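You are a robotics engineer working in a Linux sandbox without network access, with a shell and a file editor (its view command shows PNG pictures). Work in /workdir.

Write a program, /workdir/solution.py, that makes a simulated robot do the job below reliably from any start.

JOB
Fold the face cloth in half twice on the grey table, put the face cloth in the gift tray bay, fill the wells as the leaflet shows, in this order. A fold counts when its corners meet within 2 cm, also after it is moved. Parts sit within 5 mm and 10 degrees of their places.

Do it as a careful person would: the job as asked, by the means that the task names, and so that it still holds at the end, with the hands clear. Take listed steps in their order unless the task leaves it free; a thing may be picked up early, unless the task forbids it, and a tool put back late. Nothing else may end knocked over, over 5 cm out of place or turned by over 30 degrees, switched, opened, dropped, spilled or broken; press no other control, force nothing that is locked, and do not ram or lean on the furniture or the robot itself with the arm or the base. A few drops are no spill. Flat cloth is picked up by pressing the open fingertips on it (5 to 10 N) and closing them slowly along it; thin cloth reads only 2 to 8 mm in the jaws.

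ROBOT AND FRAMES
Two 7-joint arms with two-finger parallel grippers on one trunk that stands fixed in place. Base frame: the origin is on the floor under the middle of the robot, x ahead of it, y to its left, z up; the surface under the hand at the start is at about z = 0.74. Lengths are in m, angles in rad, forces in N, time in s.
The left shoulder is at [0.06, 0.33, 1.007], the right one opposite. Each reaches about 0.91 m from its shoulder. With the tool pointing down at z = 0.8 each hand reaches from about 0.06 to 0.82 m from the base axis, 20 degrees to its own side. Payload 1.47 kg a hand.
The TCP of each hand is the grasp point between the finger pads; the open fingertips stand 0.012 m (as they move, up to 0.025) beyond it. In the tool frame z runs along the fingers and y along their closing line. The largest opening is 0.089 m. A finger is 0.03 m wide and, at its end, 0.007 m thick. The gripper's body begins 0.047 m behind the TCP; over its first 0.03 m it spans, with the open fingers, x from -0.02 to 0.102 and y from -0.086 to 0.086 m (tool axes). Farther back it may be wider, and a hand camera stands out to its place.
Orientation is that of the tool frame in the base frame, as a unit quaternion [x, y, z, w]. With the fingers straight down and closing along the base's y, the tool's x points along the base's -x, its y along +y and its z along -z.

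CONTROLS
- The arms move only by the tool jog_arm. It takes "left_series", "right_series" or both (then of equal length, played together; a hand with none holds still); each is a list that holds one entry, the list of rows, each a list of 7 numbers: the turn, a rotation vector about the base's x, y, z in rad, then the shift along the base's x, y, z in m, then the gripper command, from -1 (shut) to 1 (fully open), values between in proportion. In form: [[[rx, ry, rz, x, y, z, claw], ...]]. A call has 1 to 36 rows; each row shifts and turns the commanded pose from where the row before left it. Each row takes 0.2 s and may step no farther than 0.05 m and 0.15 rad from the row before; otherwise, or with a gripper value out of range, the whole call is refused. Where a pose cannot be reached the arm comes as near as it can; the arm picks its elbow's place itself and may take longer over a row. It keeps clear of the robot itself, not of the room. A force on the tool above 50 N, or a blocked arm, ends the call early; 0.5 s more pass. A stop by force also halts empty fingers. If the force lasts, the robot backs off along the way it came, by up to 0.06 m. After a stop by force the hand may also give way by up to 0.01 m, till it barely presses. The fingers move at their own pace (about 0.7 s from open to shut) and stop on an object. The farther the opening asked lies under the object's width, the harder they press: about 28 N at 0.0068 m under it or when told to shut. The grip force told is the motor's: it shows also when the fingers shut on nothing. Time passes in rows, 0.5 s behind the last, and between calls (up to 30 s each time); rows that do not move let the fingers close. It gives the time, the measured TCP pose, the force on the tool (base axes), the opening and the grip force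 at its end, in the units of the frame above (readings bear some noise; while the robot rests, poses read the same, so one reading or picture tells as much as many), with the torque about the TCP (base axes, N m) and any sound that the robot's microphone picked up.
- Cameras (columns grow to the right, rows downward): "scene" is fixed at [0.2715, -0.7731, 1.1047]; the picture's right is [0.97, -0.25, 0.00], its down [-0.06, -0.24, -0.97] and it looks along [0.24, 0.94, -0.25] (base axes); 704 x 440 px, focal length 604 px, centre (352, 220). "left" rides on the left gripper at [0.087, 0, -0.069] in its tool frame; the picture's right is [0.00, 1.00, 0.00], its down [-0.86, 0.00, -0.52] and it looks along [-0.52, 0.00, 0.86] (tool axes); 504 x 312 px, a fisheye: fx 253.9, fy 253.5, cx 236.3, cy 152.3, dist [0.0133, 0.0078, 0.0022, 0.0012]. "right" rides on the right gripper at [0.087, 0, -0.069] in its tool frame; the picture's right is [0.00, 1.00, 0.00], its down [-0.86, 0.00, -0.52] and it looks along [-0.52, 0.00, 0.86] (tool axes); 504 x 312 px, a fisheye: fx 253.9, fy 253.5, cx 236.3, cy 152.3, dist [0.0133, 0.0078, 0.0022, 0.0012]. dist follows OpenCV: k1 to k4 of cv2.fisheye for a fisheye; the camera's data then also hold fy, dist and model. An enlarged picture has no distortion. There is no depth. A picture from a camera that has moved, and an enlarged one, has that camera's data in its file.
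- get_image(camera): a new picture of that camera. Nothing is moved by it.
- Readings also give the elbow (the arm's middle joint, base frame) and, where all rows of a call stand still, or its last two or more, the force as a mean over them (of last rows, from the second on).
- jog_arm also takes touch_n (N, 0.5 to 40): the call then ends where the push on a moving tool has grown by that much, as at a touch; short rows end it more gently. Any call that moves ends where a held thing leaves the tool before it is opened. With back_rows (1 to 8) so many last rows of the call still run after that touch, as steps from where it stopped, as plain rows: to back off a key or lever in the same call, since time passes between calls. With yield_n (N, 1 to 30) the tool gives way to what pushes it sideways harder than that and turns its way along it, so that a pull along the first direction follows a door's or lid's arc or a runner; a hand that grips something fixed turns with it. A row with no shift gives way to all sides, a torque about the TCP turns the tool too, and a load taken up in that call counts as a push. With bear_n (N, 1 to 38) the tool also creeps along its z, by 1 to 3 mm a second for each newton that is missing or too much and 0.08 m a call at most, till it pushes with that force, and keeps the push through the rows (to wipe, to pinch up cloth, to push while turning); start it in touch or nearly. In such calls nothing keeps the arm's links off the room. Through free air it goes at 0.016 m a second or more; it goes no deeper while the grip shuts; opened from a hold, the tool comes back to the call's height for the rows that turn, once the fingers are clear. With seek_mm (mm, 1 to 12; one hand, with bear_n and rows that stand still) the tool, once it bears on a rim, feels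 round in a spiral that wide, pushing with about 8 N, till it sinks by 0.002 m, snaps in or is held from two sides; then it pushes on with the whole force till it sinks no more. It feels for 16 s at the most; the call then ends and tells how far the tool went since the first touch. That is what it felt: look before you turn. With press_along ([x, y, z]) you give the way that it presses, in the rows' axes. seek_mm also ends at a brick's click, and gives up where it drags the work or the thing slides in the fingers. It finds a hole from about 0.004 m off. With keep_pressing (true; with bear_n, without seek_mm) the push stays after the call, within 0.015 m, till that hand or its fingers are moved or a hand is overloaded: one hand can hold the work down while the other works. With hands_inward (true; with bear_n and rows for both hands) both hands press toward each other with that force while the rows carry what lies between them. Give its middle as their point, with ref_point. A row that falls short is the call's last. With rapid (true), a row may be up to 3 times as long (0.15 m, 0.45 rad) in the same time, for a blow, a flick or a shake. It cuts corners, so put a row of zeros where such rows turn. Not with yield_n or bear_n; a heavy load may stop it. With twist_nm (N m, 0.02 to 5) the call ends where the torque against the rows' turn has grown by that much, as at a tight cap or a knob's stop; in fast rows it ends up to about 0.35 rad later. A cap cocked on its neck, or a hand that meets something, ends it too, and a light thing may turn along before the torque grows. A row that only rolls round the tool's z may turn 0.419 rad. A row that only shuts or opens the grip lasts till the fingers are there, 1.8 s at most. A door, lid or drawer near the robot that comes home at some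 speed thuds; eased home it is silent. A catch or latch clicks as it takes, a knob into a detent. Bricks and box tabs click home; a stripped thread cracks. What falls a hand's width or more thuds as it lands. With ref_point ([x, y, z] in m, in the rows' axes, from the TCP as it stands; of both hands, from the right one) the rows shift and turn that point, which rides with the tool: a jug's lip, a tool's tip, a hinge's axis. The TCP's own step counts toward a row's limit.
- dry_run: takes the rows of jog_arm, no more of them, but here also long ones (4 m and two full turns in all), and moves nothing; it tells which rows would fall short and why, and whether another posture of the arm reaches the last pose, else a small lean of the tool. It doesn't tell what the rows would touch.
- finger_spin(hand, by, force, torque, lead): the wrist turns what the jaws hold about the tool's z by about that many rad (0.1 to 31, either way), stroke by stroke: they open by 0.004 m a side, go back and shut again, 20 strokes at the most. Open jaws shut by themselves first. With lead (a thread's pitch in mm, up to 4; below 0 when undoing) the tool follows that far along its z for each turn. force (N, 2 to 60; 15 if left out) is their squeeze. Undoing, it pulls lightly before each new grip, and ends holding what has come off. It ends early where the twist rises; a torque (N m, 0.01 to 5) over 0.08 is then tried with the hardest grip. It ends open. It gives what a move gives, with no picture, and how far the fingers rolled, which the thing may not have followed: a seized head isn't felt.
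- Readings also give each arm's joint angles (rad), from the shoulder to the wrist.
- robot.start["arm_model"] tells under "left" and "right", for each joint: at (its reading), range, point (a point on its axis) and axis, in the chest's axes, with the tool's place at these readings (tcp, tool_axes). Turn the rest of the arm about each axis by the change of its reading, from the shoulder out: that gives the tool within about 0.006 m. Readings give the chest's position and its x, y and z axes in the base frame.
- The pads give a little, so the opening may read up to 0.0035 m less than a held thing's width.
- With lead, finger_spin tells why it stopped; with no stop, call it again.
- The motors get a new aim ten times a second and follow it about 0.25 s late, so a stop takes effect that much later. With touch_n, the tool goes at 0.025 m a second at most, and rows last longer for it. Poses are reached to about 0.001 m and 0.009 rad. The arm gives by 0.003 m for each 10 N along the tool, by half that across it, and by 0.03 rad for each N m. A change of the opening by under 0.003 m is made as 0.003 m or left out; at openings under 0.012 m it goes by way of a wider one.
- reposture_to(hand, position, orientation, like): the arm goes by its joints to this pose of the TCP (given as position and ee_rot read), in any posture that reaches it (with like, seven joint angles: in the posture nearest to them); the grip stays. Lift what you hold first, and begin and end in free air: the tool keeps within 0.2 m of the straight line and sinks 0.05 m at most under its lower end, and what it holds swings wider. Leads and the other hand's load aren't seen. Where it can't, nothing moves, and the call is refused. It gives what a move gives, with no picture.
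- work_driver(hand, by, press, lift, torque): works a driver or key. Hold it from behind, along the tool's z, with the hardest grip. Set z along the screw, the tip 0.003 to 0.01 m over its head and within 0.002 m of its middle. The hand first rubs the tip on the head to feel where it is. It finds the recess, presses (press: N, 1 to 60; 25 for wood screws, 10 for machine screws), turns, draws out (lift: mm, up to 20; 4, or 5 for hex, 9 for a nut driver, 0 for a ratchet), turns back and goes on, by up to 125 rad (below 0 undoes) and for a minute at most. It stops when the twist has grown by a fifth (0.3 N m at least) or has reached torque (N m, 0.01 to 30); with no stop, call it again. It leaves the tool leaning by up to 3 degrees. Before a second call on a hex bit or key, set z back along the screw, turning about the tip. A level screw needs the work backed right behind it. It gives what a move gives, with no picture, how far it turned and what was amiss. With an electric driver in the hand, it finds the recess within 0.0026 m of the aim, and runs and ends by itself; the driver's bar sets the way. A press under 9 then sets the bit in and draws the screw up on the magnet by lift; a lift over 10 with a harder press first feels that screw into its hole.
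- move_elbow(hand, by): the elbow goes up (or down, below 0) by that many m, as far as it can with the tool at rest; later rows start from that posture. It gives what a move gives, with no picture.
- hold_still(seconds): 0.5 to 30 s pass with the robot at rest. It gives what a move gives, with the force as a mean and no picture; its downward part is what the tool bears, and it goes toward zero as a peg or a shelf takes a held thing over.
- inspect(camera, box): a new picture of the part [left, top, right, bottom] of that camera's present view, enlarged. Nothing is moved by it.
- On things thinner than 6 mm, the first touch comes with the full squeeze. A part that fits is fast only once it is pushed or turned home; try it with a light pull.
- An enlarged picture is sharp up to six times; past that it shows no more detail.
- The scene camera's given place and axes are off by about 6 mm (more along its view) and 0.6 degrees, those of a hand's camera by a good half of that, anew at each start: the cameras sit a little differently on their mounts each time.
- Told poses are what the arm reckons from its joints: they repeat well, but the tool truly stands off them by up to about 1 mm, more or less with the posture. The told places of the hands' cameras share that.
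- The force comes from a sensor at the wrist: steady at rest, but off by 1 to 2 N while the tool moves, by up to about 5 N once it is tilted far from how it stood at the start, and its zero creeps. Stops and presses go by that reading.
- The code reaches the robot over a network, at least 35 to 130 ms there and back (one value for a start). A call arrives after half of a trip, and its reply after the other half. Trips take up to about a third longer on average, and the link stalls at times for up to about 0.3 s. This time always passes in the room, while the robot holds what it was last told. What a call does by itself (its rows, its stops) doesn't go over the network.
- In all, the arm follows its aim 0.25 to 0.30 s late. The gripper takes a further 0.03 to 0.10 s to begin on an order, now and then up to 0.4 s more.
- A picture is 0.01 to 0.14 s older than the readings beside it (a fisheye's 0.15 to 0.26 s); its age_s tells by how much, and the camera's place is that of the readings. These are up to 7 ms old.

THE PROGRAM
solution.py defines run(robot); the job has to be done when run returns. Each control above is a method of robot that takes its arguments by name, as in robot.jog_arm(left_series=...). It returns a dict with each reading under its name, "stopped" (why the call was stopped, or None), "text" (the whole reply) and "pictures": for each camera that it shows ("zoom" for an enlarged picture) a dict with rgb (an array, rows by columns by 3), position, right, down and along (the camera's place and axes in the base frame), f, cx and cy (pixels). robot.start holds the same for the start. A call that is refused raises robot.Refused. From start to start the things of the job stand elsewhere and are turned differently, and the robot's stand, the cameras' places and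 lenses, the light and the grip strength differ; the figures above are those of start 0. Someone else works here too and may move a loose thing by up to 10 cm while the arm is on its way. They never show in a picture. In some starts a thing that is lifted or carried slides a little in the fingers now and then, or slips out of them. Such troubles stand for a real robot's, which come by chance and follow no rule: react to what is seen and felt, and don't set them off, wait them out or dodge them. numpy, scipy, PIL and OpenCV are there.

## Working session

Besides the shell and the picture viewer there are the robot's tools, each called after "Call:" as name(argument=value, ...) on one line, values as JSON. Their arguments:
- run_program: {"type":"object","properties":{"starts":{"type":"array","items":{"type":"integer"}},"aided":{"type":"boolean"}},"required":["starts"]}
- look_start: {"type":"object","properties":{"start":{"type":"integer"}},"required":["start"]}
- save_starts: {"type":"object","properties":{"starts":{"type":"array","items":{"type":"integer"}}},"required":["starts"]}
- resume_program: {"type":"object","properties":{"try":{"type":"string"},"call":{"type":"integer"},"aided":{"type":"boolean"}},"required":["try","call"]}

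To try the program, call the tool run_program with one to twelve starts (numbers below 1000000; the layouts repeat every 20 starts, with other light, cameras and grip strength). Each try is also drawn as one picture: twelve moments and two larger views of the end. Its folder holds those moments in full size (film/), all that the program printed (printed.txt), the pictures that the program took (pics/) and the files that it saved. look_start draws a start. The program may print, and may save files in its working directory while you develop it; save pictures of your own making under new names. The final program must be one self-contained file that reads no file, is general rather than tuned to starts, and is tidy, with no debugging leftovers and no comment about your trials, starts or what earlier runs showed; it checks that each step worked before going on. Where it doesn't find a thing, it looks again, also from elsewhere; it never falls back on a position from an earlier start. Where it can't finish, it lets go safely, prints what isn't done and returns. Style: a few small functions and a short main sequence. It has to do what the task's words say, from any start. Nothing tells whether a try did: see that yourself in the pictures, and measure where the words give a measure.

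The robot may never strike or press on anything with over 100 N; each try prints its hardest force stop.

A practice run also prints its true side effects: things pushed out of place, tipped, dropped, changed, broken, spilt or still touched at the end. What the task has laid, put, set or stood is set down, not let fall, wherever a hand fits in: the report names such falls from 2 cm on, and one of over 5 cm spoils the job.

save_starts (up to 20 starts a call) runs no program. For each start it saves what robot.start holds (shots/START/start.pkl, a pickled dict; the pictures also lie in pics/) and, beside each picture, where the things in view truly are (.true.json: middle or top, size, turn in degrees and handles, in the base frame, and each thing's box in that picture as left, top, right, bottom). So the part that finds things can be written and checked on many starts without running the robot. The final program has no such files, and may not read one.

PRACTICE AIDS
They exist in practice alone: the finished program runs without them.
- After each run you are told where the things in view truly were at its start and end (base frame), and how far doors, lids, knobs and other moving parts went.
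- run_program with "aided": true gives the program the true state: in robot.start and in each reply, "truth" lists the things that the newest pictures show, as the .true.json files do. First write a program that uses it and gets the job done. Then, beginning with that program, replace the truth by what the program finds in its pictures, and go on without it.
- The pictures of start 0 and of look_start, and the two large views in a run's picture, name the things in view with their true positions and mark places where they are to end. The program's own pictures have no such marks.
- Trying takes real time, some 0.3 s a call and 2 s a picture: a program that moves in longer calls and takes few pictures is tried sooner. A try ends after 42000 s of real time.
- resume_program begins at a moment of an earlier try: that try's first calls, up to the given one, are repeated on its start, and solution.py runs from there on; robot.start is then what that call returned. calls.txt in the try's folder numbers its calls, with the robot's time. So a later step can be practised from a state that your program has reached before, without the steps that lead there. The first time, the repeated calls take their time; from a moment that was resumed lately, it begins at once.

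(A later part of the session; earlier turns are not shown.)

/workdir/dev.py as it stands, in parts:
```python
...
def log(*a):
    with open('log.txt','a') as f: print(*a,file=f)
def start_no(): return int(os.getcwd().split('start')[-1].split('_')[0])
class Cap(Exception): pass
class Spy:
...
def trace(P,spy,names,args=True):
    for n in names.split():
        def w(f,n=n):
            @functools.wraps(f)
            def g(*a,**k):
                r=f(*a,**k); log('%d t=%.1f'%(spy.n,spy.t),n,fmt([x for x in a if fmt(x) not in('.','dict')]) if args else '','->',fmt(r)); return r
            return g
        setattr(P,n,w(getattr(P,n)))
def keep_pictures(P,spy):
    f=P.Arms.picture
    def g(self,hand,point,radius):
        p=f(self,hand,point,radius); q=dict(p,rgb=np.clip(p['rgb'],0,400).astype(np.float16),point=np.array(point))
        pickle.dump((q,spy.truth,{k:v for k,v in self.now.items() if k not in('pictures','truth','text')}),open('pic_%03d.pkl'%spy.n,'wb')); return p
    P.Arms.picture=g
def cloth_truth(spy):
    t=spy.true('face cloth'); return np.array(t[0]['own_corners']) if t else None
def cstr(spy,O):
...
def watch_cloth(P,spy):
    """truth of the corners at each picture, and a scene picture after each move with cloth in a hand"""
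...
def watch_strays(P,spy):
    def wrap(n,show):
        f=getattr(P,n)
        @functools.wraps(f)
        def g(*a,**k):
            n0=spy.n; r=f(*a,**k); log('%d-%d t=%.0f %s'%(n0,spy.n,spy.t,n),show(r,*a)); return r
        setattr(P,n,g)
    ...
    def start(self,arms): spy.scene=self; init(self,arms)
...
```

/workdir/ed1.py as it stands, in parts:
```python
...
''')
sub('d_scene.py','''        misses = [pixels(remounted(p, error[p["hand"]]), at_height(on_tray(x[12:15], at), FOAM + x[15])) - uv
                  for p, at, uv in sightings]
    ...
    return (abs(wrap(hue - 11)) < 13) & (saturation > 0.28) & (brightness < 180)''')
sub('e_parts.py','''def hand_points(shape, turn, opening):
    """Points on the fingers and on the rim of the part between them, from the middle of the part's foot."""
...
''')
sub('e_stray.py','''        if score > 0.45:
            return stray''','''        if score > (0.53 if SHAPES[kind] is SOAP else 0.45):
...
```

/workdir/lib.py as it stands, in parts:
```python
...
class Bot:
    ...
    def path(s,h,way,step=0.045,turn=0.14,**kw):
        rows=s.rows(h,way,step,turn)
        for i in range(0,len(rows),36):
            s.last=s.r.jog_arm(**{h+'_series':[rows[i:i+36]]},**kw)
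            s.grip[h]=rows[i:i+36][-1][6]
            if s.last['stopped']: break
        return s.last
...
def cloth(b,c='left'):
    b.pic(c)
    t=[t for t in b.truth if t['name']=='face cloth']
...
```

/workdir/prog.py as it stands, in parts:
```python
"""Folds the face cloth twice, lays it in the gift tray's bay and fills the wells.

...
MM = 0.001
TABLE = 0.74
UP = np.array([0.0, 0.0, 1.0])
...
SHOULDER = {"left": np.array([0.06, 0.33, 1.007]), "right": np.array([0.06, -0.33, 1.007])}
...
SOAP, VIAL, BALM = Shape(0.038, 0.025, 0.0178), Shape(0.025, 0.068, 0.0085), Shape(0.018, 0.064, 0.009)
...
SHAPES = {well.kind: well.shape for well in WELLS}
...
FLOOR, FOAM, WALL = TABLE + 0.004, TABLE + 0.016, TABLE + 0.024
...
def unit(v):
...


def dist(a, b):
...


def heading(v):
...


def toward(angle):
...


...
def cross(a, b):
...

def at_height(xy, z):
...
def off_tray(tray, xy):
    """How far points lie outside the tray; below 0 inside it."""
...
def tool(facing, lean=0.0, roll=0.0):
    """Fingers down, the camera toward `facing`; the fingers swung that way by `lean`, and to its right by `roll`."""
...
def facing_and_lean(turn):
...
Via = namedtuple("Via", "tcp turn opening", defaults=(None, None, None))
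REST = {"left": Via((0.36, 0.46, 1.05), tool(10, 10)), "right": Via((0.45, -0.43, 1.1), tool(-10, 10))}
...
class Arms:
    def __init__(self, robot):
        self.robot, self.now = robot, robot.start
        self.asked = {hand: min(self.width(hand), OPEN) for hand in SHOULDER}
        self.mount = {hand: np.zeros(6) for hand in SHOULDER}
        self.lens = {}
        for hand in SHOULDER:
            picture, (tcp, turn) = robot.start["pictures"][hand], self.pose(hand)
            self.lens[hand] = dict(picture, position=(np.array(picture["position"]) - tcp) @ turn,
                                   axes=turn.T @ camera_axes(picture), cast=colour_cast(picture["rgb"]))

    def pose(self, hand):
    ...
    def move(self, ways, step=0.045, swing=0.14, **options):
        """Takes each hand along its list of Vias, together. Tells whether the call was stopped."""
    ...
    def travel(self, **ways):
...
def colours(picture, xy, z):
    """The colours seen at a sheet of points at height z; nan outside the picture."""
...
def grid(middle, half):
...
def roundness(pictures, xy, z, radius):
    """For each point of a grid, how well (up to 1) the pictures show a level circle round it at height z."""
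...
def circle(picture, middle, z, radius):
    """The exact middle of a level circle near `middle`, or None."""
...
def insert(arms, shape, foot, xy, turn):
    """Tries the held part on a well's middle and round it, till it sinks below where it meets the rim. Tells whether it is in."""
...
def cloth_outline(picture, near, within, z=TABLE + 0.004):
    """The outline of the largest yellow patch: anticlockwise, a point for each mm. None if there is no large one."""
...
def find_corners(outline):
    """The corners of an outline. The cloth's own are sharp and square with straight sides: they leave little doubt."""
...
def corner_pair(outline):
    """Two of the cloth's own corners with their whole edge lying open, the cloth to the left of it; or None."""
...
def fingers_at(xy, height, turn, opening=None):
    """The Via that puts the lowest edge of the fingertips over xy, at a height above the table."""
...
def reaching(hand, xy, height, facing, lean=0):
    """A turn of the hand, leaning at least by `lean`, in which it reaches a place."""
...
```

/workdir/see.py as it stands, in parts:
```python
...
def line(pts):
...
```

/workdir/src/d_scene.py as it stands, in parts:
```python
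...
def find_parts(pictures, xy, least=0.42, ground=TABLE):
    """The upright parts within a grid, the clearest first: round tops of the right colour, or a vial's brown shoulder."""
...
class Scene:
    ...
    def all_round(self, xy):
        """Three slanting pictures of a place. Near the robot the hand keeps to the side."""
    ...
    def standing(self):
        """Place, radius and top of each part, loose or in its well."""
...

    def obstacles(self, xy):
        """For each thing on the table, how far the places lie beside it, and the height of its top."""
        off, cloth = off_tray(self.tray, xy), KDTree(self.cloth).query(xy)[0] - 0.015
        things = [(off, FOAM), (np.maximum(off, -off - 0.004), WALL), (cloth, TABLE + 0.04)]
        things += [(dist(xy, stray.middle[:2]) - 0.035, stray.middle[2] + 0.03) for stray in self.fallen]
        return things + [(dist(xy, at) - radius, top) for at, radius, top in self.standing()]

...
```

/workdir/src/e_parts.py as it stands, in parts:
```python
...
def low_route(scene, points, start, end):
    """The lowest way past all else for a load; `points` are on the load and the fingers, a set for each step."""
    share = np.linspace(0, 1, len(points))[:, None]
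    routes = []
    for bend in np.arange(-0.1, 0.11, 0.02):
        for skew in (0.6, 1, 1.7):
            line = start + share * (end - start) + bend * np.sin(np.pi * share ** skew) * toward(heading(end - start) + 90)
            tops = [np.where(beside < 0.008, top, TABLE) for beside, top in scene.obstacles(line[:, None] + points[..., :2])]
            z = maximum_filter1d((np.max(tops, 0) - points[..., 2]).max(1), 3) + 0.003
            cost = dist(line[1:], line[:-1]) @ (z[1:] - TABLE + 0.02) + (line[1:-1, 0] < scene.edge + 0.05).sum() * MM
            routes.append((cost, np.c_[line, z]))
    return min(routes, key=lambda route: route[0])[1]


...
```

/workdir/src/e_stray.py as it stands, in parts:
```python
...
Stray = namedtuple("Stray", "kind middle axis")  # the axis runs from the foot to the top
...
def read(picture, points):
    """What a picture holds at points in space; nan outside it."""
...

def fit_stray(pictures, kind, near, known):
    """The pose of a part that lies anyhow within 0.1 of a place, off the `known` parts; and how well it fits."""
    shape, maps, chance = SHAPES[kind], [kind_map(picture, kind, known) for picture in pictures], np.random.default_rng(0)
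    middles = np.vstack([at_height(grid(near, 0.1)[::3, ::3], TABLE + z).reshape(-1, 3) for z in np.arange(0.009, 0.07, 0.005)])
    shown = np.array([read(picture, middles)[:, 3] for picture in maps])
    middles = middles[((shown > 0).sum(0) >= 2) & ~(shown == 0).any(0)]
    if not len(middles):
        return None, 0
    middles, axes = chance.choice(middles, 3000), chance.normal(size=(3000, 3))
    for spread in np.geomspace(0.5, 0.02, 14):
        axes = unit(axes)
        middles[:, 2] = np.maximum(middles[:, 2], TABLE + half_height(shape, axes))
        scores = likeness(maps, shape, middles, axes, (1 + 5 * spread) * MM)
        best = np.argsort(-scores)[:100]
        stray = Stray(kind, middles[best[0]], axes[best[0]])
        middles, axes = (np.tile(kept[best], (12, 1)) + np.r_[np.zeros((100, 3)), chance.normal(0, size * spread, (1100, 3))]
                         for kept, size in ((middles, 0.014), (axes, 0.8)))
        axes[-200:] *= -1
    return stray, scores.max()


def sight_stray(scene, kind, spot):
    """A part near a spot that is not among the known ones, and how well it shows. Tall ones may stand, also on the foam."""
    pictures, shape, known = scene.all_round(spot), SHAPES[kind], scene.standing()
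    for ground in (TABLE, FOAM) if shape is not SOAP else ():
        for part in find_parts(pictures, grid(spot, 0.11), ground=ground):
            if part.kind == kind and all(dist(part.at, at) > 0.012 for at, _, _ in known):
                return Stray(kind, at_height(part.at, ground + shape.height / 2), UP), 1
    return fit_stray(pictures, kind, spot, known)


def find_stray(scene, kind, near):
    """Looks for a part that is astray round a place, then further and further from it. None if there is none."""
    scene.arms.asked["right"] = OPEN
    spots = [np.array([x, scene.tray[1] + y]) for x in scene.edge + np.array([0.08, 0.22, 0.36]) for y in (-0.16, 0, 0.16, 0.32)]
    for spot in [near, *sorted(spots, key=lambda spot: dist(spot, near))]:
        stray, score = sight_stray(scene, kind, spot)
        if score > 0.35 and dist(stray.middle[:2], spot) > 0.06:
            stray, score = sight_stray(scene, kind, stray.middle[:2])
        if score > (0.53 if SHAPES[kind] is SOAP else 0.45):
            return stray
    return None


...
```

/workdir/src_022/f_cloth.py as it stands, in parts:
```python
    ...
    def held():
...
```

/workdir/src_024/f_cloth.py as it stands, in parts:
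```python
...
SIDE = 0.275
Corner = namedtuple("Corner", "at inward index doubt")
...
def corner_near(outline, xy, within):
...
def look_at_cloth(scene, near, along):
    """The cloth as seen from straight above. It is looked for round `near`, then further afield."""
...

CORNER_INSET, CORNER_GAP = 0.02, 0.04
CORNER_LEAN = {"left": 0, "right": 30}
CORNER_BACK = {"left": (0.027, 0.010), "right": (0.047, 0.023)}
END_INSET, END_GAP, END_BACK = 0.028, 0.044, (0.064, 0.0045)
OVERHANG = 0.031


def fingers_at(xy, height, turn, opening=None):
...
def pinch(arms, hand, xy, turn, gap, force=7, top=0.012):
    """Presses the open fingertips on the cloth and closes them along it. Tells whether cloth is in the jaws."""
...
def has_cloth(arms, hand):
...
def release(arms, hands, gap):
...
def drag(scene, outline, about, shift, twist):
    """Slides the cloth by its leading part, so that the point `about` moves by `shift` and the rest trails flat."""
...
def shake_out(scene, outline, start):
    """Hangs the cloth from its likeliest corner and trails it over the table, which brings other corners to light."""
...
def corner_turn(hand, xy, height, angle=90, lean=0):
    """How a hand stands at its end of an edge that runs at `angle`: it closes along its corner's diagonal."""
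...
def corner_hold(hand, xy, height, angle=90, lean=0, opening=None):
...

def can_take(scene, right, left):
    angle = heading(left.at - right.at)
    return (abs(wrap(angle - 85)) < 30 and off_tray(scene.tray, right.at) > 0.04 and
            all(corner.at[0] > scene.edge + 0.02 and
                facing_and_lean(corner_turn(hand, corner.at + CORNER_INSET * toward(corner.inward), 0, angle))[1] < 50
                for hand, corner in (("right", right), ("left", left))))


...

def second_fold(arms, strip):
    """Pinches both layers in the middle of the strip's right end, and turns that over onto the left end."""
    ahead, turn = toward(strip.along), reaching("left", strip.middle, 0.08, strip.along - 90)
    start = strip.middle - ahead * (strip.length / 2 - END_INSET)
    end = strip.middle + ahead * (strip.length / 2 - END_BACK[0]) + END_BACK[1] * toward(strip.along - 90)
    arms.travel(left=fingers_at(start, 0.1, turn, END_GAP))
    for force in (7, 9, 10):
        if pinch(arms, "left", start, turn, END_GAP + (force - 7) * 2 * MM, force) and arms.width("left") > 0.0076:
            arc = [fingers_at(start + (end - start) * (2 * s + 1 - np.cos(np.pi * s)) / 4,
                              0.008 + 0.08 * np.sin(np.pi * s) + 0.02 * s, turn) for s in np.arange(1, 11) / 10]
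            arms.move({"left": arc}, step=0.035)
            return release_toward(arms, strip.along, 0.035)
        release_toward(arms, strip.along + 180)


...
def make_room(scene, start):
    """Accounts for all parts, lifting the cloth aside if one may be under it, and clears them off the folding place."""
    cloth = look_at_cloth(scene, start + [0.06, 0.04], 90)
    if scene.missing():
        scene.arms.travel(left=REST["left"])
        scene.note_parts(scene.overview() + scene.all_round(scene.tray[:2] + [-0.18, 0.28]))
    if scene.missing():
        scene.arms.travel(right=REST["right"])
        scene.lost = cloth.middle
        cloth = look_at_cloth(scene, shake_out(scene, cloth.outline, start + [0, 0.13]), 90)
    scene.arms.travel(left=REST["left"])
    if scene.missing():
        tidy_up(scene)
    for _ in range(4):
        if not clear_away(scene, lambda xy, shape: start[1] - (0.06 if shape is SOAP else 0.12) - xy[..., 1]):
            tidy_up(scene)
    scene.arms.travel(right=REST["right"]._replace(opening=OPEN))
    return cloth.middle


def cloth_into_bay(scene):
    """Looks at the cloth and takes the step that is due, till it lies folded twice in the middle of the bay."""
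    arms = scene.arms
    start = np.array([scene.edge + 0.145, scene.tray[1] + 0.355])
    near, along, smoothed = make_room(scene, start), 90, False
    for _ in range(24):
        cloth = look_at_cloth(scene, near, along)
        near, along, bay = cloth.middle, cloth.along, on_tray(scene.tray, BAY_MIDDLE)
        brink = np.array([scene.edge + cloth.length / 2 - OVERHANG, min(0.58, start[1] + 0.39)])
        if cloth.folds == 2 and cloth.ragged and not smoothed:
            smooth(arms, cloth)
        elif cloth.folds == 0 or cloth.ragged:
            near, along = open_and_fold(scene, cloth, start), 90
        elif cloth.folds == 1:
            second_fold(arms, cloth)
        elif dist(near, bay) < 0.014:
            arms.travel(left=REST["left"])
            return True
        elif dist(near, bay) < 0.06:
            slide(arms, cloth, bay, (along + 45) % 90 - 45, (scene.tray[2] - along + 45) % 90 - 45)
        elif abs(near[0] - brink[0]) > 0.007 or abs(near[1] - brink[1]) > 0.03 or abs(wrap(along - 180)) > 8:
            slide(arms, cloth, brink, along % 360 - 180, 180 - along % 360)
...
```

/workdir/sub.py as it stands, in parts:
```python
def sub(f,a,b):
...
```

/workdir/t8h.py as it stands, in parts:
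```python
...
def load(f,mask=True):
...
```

View /workdir/v/a.png

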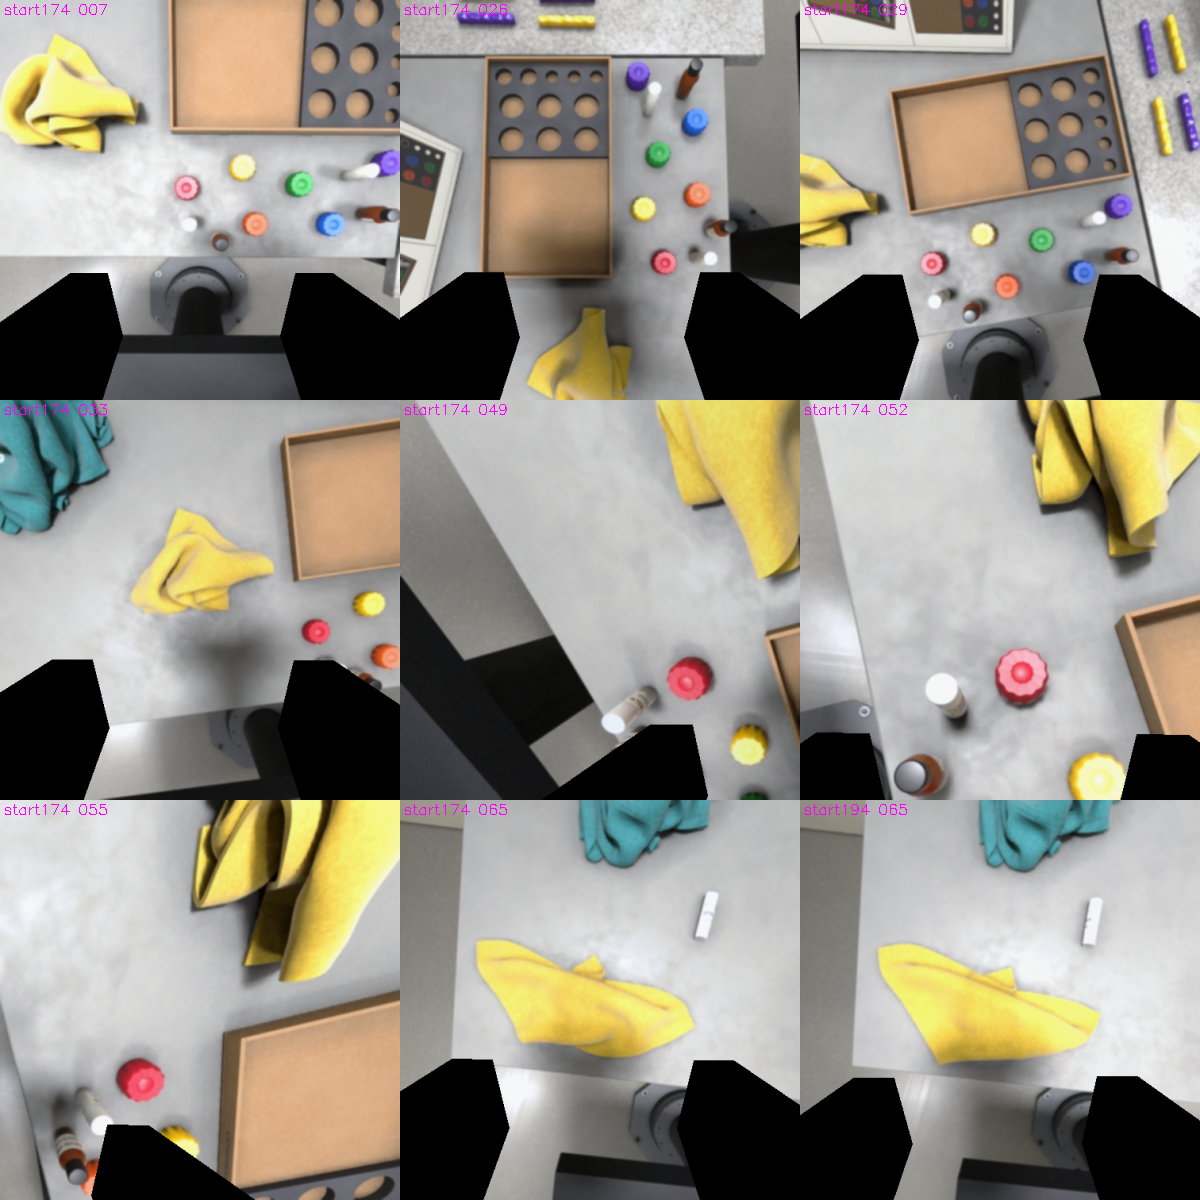

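```bash
cd /workdir; cat > tc.py <<'EOF'
"""tc.py cols run_dirs/pics -> top views of cloth with true corners (red digits), found corners (doubt), pair"""
import sys,pickle,glob,numpy as np,cv2
import prog as P
from PIL import Image
cols=int(sys.argv[1]); ims=[]; S=0.55
for f in sys.argv[2:]:
    p,t,now=pickle.load(open(f,'rb')); p['rgb']=p['rgb'].astype(np.float32)
    if p['hand']!='left' or abs(P.dist(p['position'],p['point'])-.42)>.02 or abs(p['point'][2]-.74)>1e-6: continue
    o=P.cloth_outline(p,p['point'][:2],.27,.75)
    if o is None: continue
    m=(o.min(0)+o.max(0))/2; xy=P.grid(m,.2); im=np.clip(np.nan_to_num(P.colours(p,xy,.75)),0,255).astype(np.uint8)[::-1,::-1].copy()
    uv=lambda q:(int(200-(q[1]-m[1])*1000),int(200-(q[0]-m[0])*1000))
    c=[x for x in t if 'face cloth' in x['name']]
    for i,q in enumerate(c[0]['own_corners'] if c else []): cv2.circle(im,uv(q),5,(255,0,0),-1); cv2.putText(im,str(i),uv(q+np.array([0,-.006,0])),0,.7,(255,0,0),2)
    for k in P.find_corners(o):
        if k.doubt<4: cv2.putText(im,'%.1f'%k.doubt,uv(k.at-.03*P.toward(k.inward)+[0,.02]),0,.65,(0,0,255),2)
    pr=P.corner_pair(o)
    if pr: cv2.line(im,uv(pr[0].at),uv(pr[1].at),(0,160,0),2)
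    cv2.putText(im,f.split('/')[-2][9:]+' '+f.split('_')[-1][:-4],(3,20),0,.7,(255,0,255),2); ims.append(cv2.resize(im[:400,:400],None,fx=S,fy=S,interpolation=cv2.INTER_AREA))
h=ims[0].shape[0]; rows=(len(ims)+cols-1)//cols; out=np.zeros((rows*h,cols*h,3),np.uint8)
for k,i in enumerate(ims): out[k//cols*h:k//cols*h+h,k%cols*h:k%cols*h+h]=i
Image.fromarray(out).save('v/a.png'); print(out.shape)
EOF
python tc.py 7 runs/026_start161/pic_0{33,47}.pkl runs/026_start174/pic_033.pkl $(ls runs/026_start174/pic_*.pkl | awk -F_ '{n=$NF+0; if(n>60&&n<520)print}') $(ls runs/026_start194/pic_*.pkl | awk -F_ '{n=$NF+0; if(n>500&&n<720)print}')
```

```text
(1540, 1540, 3)
```

View /workdir/v/a.png

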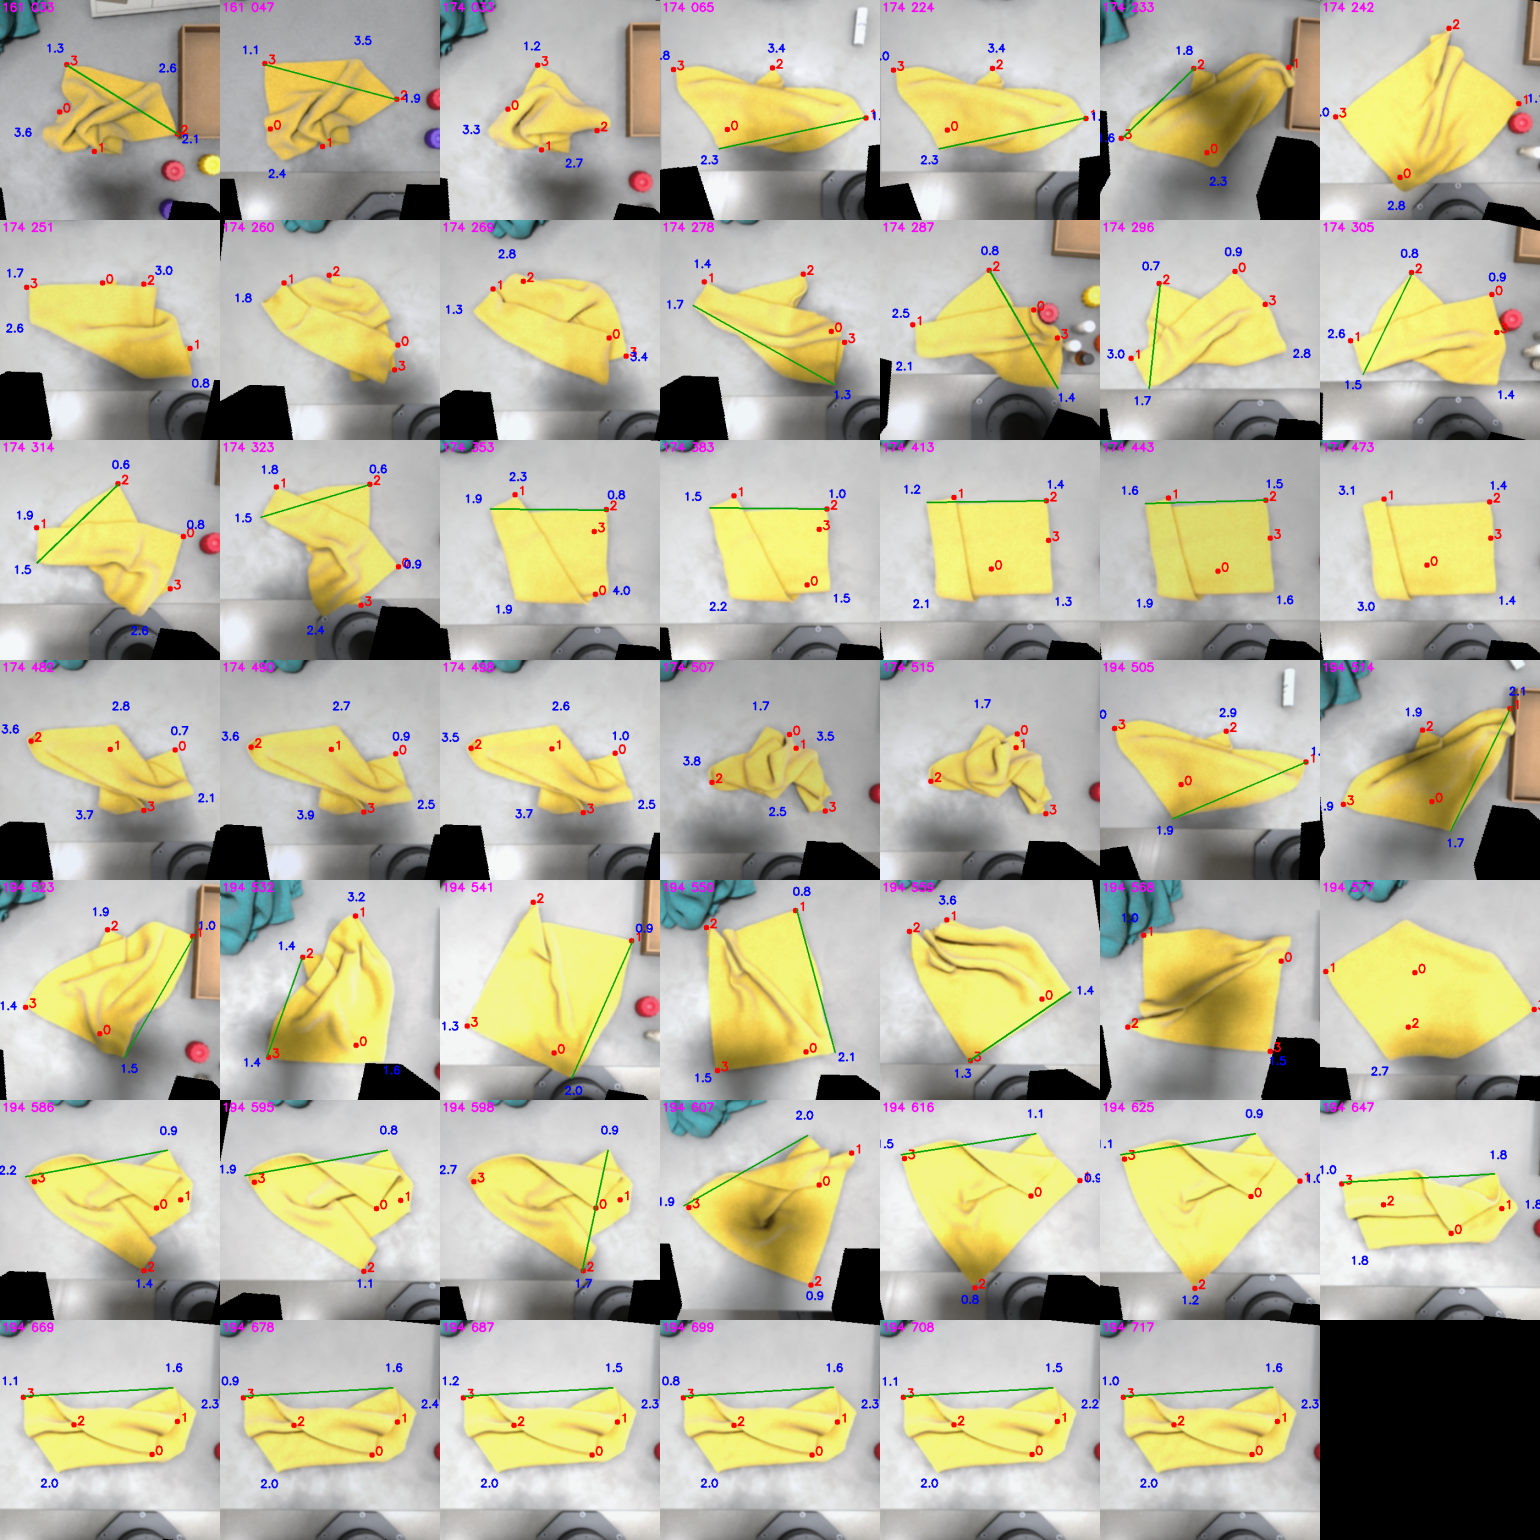

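```bash
cd /workdir; cat > t32.py <<'EOF'
import re,glob
for d in sorted(glob.glob('runs/026_start*')+glob.glob('runs/023_start*')):
    out=[]
    for l in open(d+'/texts.txt'):
        if "'touch_n': 2}" in l and 'left_series' in l:
            g=lambda k:re.search(k+r': ([^|]*)',l).group(1).strip()
            out.append('%.1f/%.1f'%(float(g('right_width'))*1000,float(g('left_width'))*1000))
    print(d[-12:],' '.join(out[:14]))
EOF
python t32.py
cat > t33.py <<'EOF'
import pickle,glob,numpy as np,prog as P
fs=sorted(glob.glob('runs/026_start168/pic_*.pkl'),key=lambda f:int(f.split('_')[-1][:-4])); fs=[f for f in fs if 177<int(f.split('_')[-1][:-4])<=219]
for k in range(0,len(fs),3):
    ps=[pickle.load(open(f,'rb'))[0] for f in fs[k:k+3]]
    for p in ps: p['rgb']=p['rgb'].astype(np.float32)
    xy=P.grid(ps[0]['point'][:2],.11); o=[]
    for g in (.74,.756,.76,.764,.768):
        r=P.roundness(ps,xy,g+.025,.0178); i=np.unravel_index(r.argmax(),r.shape); o.append('%.2f%s'%(r.max(),np.rint(xy[i]*1000).astype(int)))
    print(fs[k][-7:],o,[ (p.kind,np.rint(p.at*1000)) for p in P.find_parts(ps,xy,ground=.764)])
EOF
python t33.py
```

```text
023_start101 
023_start103 
023_start104 
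023_start105 
023_start106 4.0/5.3
023_start108 
023_start109 4.1/4.8
023_start110 
023_start111 
023_start114 
023_start116 
023_start117 
026_start161 4.1/5.5
026_start163 4.0/6.0
026_start165 4.0/4.4
026_start166 3.6/6.0
026_start167 4.1/5.1
026_start168 4.0/4.3
026_start169 4.0/5.8
026_start170 4.1/4.8
026_start172 4.0/5.3
026_start174 2.3/5.2 2.3/5.2 2.3/5.5 2.3/5.5 3.5/10.7 3.5/10.7 3.5/4.3 3.5/4.3 3.5/4.1 3.5/4.1
026_start176 4.2/5.3
026_start194 6.4/2.9 6.1/2.9 6.7/3.2 6.7/3.2 2.0/2.9
183.pkl ['0.78[ 677 -134]', '0.47[638 -37]', '0.62[638 -34]', '0.61[639 -35]', '0.51[639 -35]'] [('yellow', array([639., -35.]))]
192.pkl ['0.39[638 -34]', '0.53[639 -34]', '0.65[639 -34]', '0.61[637 -34]', '0.54[638 -33]'] [('yellow', array([637., -34.]))]
204.pkl ['0.78[ 678 -133]', '0.48[637 -29]', '0.61[639 -33]', '0.61[638 -34]', '0.53[638 -34]'] [('yellow', array([638., -34.]))]
213.pkl ['0.32[640 -34]', '0.29[639 -35]', '0.28[639 -35]', '0.27[639 -36]', '0.26[639 -36]'] []
```

```bash
cd /workdir; cp -r src src_026; cat > ed3.py <<'EOF'
from sub import sub
s=open('src/f_cloth.py').read()
a=s.index('def can_take('); b=s.index('def second_fold(')
new='''def can_take(scene, right, left, askew=30):
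    angle = heading(left.at - right.at)
    return (abs(wrap(angle - 85)) < askew and off_tray(scene.tray, right.at) > 0.04 and
            all(corner.at[0] > scene.edge + 0.02 and
                facing_and_lean(corner_turn(hand, corner.at + CORNER_INSET * toward(corner.inward), 0, angle))[1] < 50
                for hand, corner in (("right", right), ("left", left))))


def spreading_pair(scene, outline, start):
    """Two places by which to spread the cloth out: the ends of a long straight stretch of its far side, corners if may be."""
    steps = np.roll(outline, -10, 0) - np.roll(outline, 10, 0)
    places = find_corners(outline) + [Corner(outline[i], heading(steps[i]) + 90, i, 4) for i in range(0, len(outline), 15)]

    def merit(pair):
        a, b = pair
        stretch = np.roll(outline, -a.index, 0)[:(b.index - a.index) % len(outline) + 1]
        bulge = abs(cross(stretch - a.at, unit(b.at - a.at))).max()
        return dist(a.at, b.at) - 4 * bulge - 0.015 * (min(a.doubt, 4) + min(b.doubt, 4)) + 0.3 * (a.at[0] + b.at[0])

    pairs = [(a, b) for a, b in permutations(places, 2) if dist(a.at, b.at) > 0.15 and start[1] - 0.045 < a.at[1] < b.at[1]]
    return next((pair for pair in sorted(pairs, key=merit, reverse=True) if can_take(scene, *pair, 55)), None)


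def take_corners(arms, right, left):
    """Pinches up a corner with each hand, after a close look at it. Tells whether both are held."""
    corners, angle = {"right": right, "left": left}, heading(left.at - right.at)
    arms.travel(**{hand: corner_hold(hand, c.at, 0.14, angle, opening=CORNER_GAP) for hand, c in corners.items()})
    arms.move({hand: [corner_hold(hand, c.at + CORNER_INSET * toward(c.inward), 0.055, angle, opening=CORNER_GAP), Via()]
               for hand, c in corners.items()})
    for hand, corner in corners.items():
        picture = arms.picture(hand, at_height(corner.at, TABLE), 0.08)
        corner = corner_near(cloth_outline(picture, corner.at, 0.1), corner.at, 0.02) or corner
        xy = corner.at + CORNER_INSET * toward(corner.inward)
        if not pinch(arms, hand, xy, corner_turn(hand, xy, 0, angle), CORNER_GAP):
            return False
    return True


def abreast(start, span, *stations, lean=0):
    """The ways of both hands, `span` apart, through stations given as (distance ahead of `start`, height)."""
    return {hand: [corner_hold(hand, start + [x, span * (hand == "left")], height, lean=lean) for x, height in stations]
            for hand in SHOULDER}


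def both_hold(arms):
    return all(has_cloth(arms, hand) for hand in SHOULDER)


def hang(arms, start, span):
    """Lifts the cloth with the hands `span` apart, then pulls it taut. Gives their distance."""
    rise = abreast(start, span, (0, 0.15), (0.03, 0.29))
    if arms.move({hand: [Via(arms.pose(hand)[0] + 0.03 * UP)] + way for hand, way in rise.items()}, step=0.04) or not both_hold(arms):
        return span
    before = arms.pose("left")[0]
    arms.move({"left": [Via(before + [0, 0.33 - span, 0])]}, touch_n=2)
    return span + arms.pose("left")[0][1] - before[1] - 0.005


def lay_flat(arms, start, span):
    """Trails the hanging cloth over the table toward the robot and lets go: its far side comes to lie open."""
    far = np.clip(0.84 - dist(start, SHOULDER["right"][:2]), 0, 0.11)
    arms.move(abreast(start, span, (far + 0.03, 0.32), (far + 0.02, 0.24), (far - 0.06, 0.18), (-0.105, 0.14 - far), (-0.11, 0.02)), step=0.03)
    release(arms, SHOULDER, CORNER_GAP)


def first_fold(arms, start, span):
    """Lays the hanging cloth's lower half on the table and the held corners on its corners. Tells whether those showed."""
    arms.move(abreast(start, span, (0.04, 0.255), (-0.04, 0.21), (-0.11, 0.15), (-0.185, 0.085)), step=0.03)
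    arms.move(abreast(start, span, (-0.14, 0.095), (-0.11, 0.09), (-0.11, 0.09), lean=15), step=0.03)
    lower = {}
    for hand in SHOULDER:
        xy = start + [0.015, span + 0.014 if hand == "left" else -0.014]
        corner = corner_near(cloth_outline(arms.picture(hand, at_height(xy, TABLE), 0.1), xy, 0.1), xy, 0.05)
        if corner is None or not both_hold(arms):
            return False
        lower[hand] = corner.at
    if abs(dist(*lower.values()) - SIDE) > 0.025:
        return False
    angle = heading(lower["left"] - lower["right"])
    ahead, inward = toward(angle - 90), {"right": toward(angle), "left": -toward(angle)}
    goal = {hand: lower[hand] - back * ahead + inset * inward[hand] for hand, (back, inset) in CORNER_BACK.items()}
    excess = max(dist(*goal.values()) - span - 0.006, 0)
    arms.move({hand: [corner_hold(hand, goal[hand] + excess / 2 * inward[hand] - back * ahead, height, angle)
                      for back, height in ((0.025, 0.06), (0.005, 0.03), (0, 0.012))] for hand in goal}, step=0.025)
    release(arms, SHOULDER, 0.018)
    return True


def open_and_fold(scene, cloth, start, tries):
    """One step toward the first fold: drags the cloth within reach, shakes or spreads it out, or folds it. Gives its new place."""
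    arms, corners = scene.arms, corner_pair(cloth.outline)
    ready = corners and can_take(scene, *corners)
    twist = corners and wrap(80 - heading(corners[1].at - corners[0].at))
    if corners and not ready and abs(twist) < 45 and tries < 2:
        return drag(scene, cloth.outline, corners[0].at, start + [-0.01, -0.015] - corners[0].at, twist)
    pair = corners if ready else spreading_pair(scene, cloth.outline, start)
    if pair is None or tries % 6 == 5:
        return shake_out(scene, cloth.outline, start)
    if take_corners(arms, *pair):
        span = hang(arms, start, min(0.75 * SIDE, dist(pair[0].at, pair[1].at) - 0.01))
        if not (ready and abs(span - HELD_SIDE) < 0.018 and both_hold(arms) and first_fold(arms, start, span)):
            lay_flat(arms, start, span)
    else:
        release(arms, SHOULDER, CORNER_GAP)
    arms.travel(right=REST["right"])
    return start + [-0.02, 0.12]


'''
open('src/f_cloth.py','w').write(s[:a]+new+s[b:])
sub('f_cloth.py','CORNER_INSET, CORNER_GAP = 0.02, 0.04\n','CORNER_INSET, CORNER_GAP, HELD_SIDE = 0.02, 0.04, 0.238\n')
sub('f_cloth.py','''    near, along, smoothed = make_room(scene, start), 90, False
''','''    near, along, smoothed, tries = make_room(scene, start), 90, False, 0
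''')
sub('f_cloth.py','''            near, along = open_and_fold(scene, cloth, start), 90
''','''            near, along, tries = open_and_fold(scene, cloth, start, tries), 90, tries + 1
''')
sub('f_cloth.py','''        cloth = look_at_cloth(scene, shake_out(scene, cloth.outline, start + [0, 0.13]), 90)
''','''        cloth = look_at_cloth(scene, drag(scene, cloth.outline, cloth.middle, np.array(UNCOVER), 20), 90)
''')
sub('f_cloth.py','OVERHANG = 0.031\n','OVERHANG = 0.031\nUNCOVER = (-0.13, 0.14)\n')
sub('f_cloth.py','lifting the cloth aside if one may be under it','drawing the cloth aside if one may be under it')
# routes keep off the cloth; strays
sub('e_parts.py','''            cost = dist(line[1:], line[:-1]) @ (z[1:] - TABLE + 0.02) + (line[1:-1, 0] < scene.edge + 0.05).sum() * MM
''','''            risky = (line[1:-1, 0] < scene.edge + 0.05) | (scene.off_cloth(line[1:-1]) < 0.015)
            cost = dist(line[1:], line[:-1]) @ (z[1:] - TABLE + 0.02) + 0.0015 * risky.sum()
''')
sub('e_parts.py','"""The lowest way past all else for a load; `points`','"""The lowest way for a load past all else, off the cloth and the brink; `points`')
sub('d_scene.py','''    def obstacles(self, xy):''','''    def off_cloth(self, xy):
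        return KDTree(self.cloth).query(xy)[0] - 0.015

    def obstacles(self, xy):''')
sub('d_scene.py','''        off, cloth = off_tray(self.tray, xy), KDTree(self.cloth).query(xy)[0] - 0.015
        things = [(off, FOAM), (np.maximum(off, -off - 0.004), WALL), (cloth, TABLE + 0.04)]''','''        off = off_tray(self.tray, xy)
        things = [(off, FOAM), (np.maximum(off, -off - 0.004), WALL), (self.off_cloth(xy), TABLE + 0.04)]''')
sub('e_stray.py','''    """A part near a spot that is not among the known ones, and how well it shows. Tall ones may stand, also on the foam."""
    pictures, shape, known = scene.all_round(spot), SHAPES[kind], scene.standing()
    for ground in (TABLE, FOAM) if shape is not SOAP else ():
        for part in find_parts(pictures, grid(spot, 0.11), ground=ground):
            if part.kind == kind and all(dist(part.at, at) > 0.012 for at, _, _ in known):
                return Stray(kind, at_height(part.at, ground + shape.height / 2), UP), 1
    return fit_stray(pictures, kind, spot, known)
''','''    """A part near a spot that is not among the known ones, and how well it shows. It may stand on the foam or the cloth."""
    pictures, shape, known = scene.all_round(spot), SHAPES[kind], scene.standing()
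    for ground in [TABLE + 0.022] if shape is SOAP else [TABLE, FOAM]:
        for part in find_parts(pictures, grid(spot, 0.11), ground=ground):
            new = all(dist(part.at, at) > 0.012 for at, _, _ in known)
            if part.kind == kind and new and (shape is not SOAP or scene.off_cloth(part.at) < 0.01):
                return Stray(kind, at_height(part.at, ground + shape.height / 2), UP), 1
    xy = grid(spot, 0.1)[::3, ::3].reshape(-1, 2)
    return fit_stray(pictures, kind, xy[xy[:, 0] < scene.tray[0] + 0.125], known)
''')
sub('e_stray.py','''def fit_stray(pictures, kind, near, known):
    """The pose of a part that lies anyhow within 0.1 of a place, off the `known` parts; and how well it fits."""''','''def fit_stray(pictures, kind, xy, known):
    """The pose of a part that lies anyhow at one of some places, off the `known` parts; and how well it fits."""''')
sub('e_stray.py','at_height(grid(near, 0.1)[::3, ::3], TABLE + z).reshape(-1, 3) for z','at_height(xy, TABLE + z) for z')
sub('e_stray.py','for y in (-0.16, 0, 0.16, 0.32)]','for y in np.arange(-0.16, 0.5, 0.16)]')
EOF
python ed3.py; sh build.sh; grep -n "spread(" src/f_cloth.py
```

```text
(no output)
```

```bash
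cd /workdir; cat > solution.py <<'EOF'
import sys; sys.path.insert(0,'/workdir')
import functools, traceback
import prog as P, dev
from dev import *
from prog import Via, UP, TABLE
def crumple(scene,start,s):
    rng=np.random.default_rng(s); arms=scene.arms
    c=P.look_at_cloth(scene,start+[.06,.04],90); xy=c.middle+(c.outline[rng.integers(len(c.outline))]-c.middle)*rng.uniform(.3,.7)
    turn=P.reaching('left',xy,0,rng.uniform(-60,20)); arms.travel(left=P.fingers_at(xy,.12,turn,.05))
    P.pinch(arms,'left',xy,turn,.05,top=.05); m=start+[.02,.14]; d=P.toward(rng.uniform(0,360))*[.05,.07]
    arms.move({'left':[P.fingers_at(xy,.06,turn),P.fingers_at(m-d,.28,P.tool(rng.uniform(-90,30))),P.fingers_at(m+d,.03,P.tool(rng.uniform(-90,30)))]},step=.04)
    P.release(arms,['left'],.05); return m
def run(robot):
    spy=Spy(robot); s=start_no(); spy.cap=480 if s%20==14 else 300
    keep_pictures(P,spy); watch_cloth(P,spy); watch_strays(P,spy)
    lc=P.look_at_cloth
    def look(scene,near,along):
        c=lc(scene,near,along); b=[t for t in spy.truth if 'balm' in t['name'] and t['centre'][1]>spy.O[1]-.08]
        log('%d t=%.0f cloth folds %d rag %d L%d W%d a%d |'%(spy.n,spy.t,c.folds,c.ragged,c.length*1000,c.width*1000,c.along),cstr(spy,spy.O),[(t['centre'],t['tilt']) for t in b])
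        if c.folds==1 and not c.ragged: raise Cap()
        return c
    P.look_at_cloth=look
    trace(P,spy,'shake_out drag take_corners hang first_fold lay_flat',args=False)
    P.UNCOVER={14:(-.14,.1),34:(-.13,.14),54:(-.13,.14),74:(-.10,.2),94:(-.14,.1)}.get(s)
    if s%20!=14:
        mr=P.make_room
        P.make_room=lambda scene,start:(mr(scene,start),crumple(scene,start,s))[1]
    try: P.run(spy)
    except Cap: log('CAP')
    except Exception: log(traceback.format_exc())
EOF
```

```text
(no output)
```

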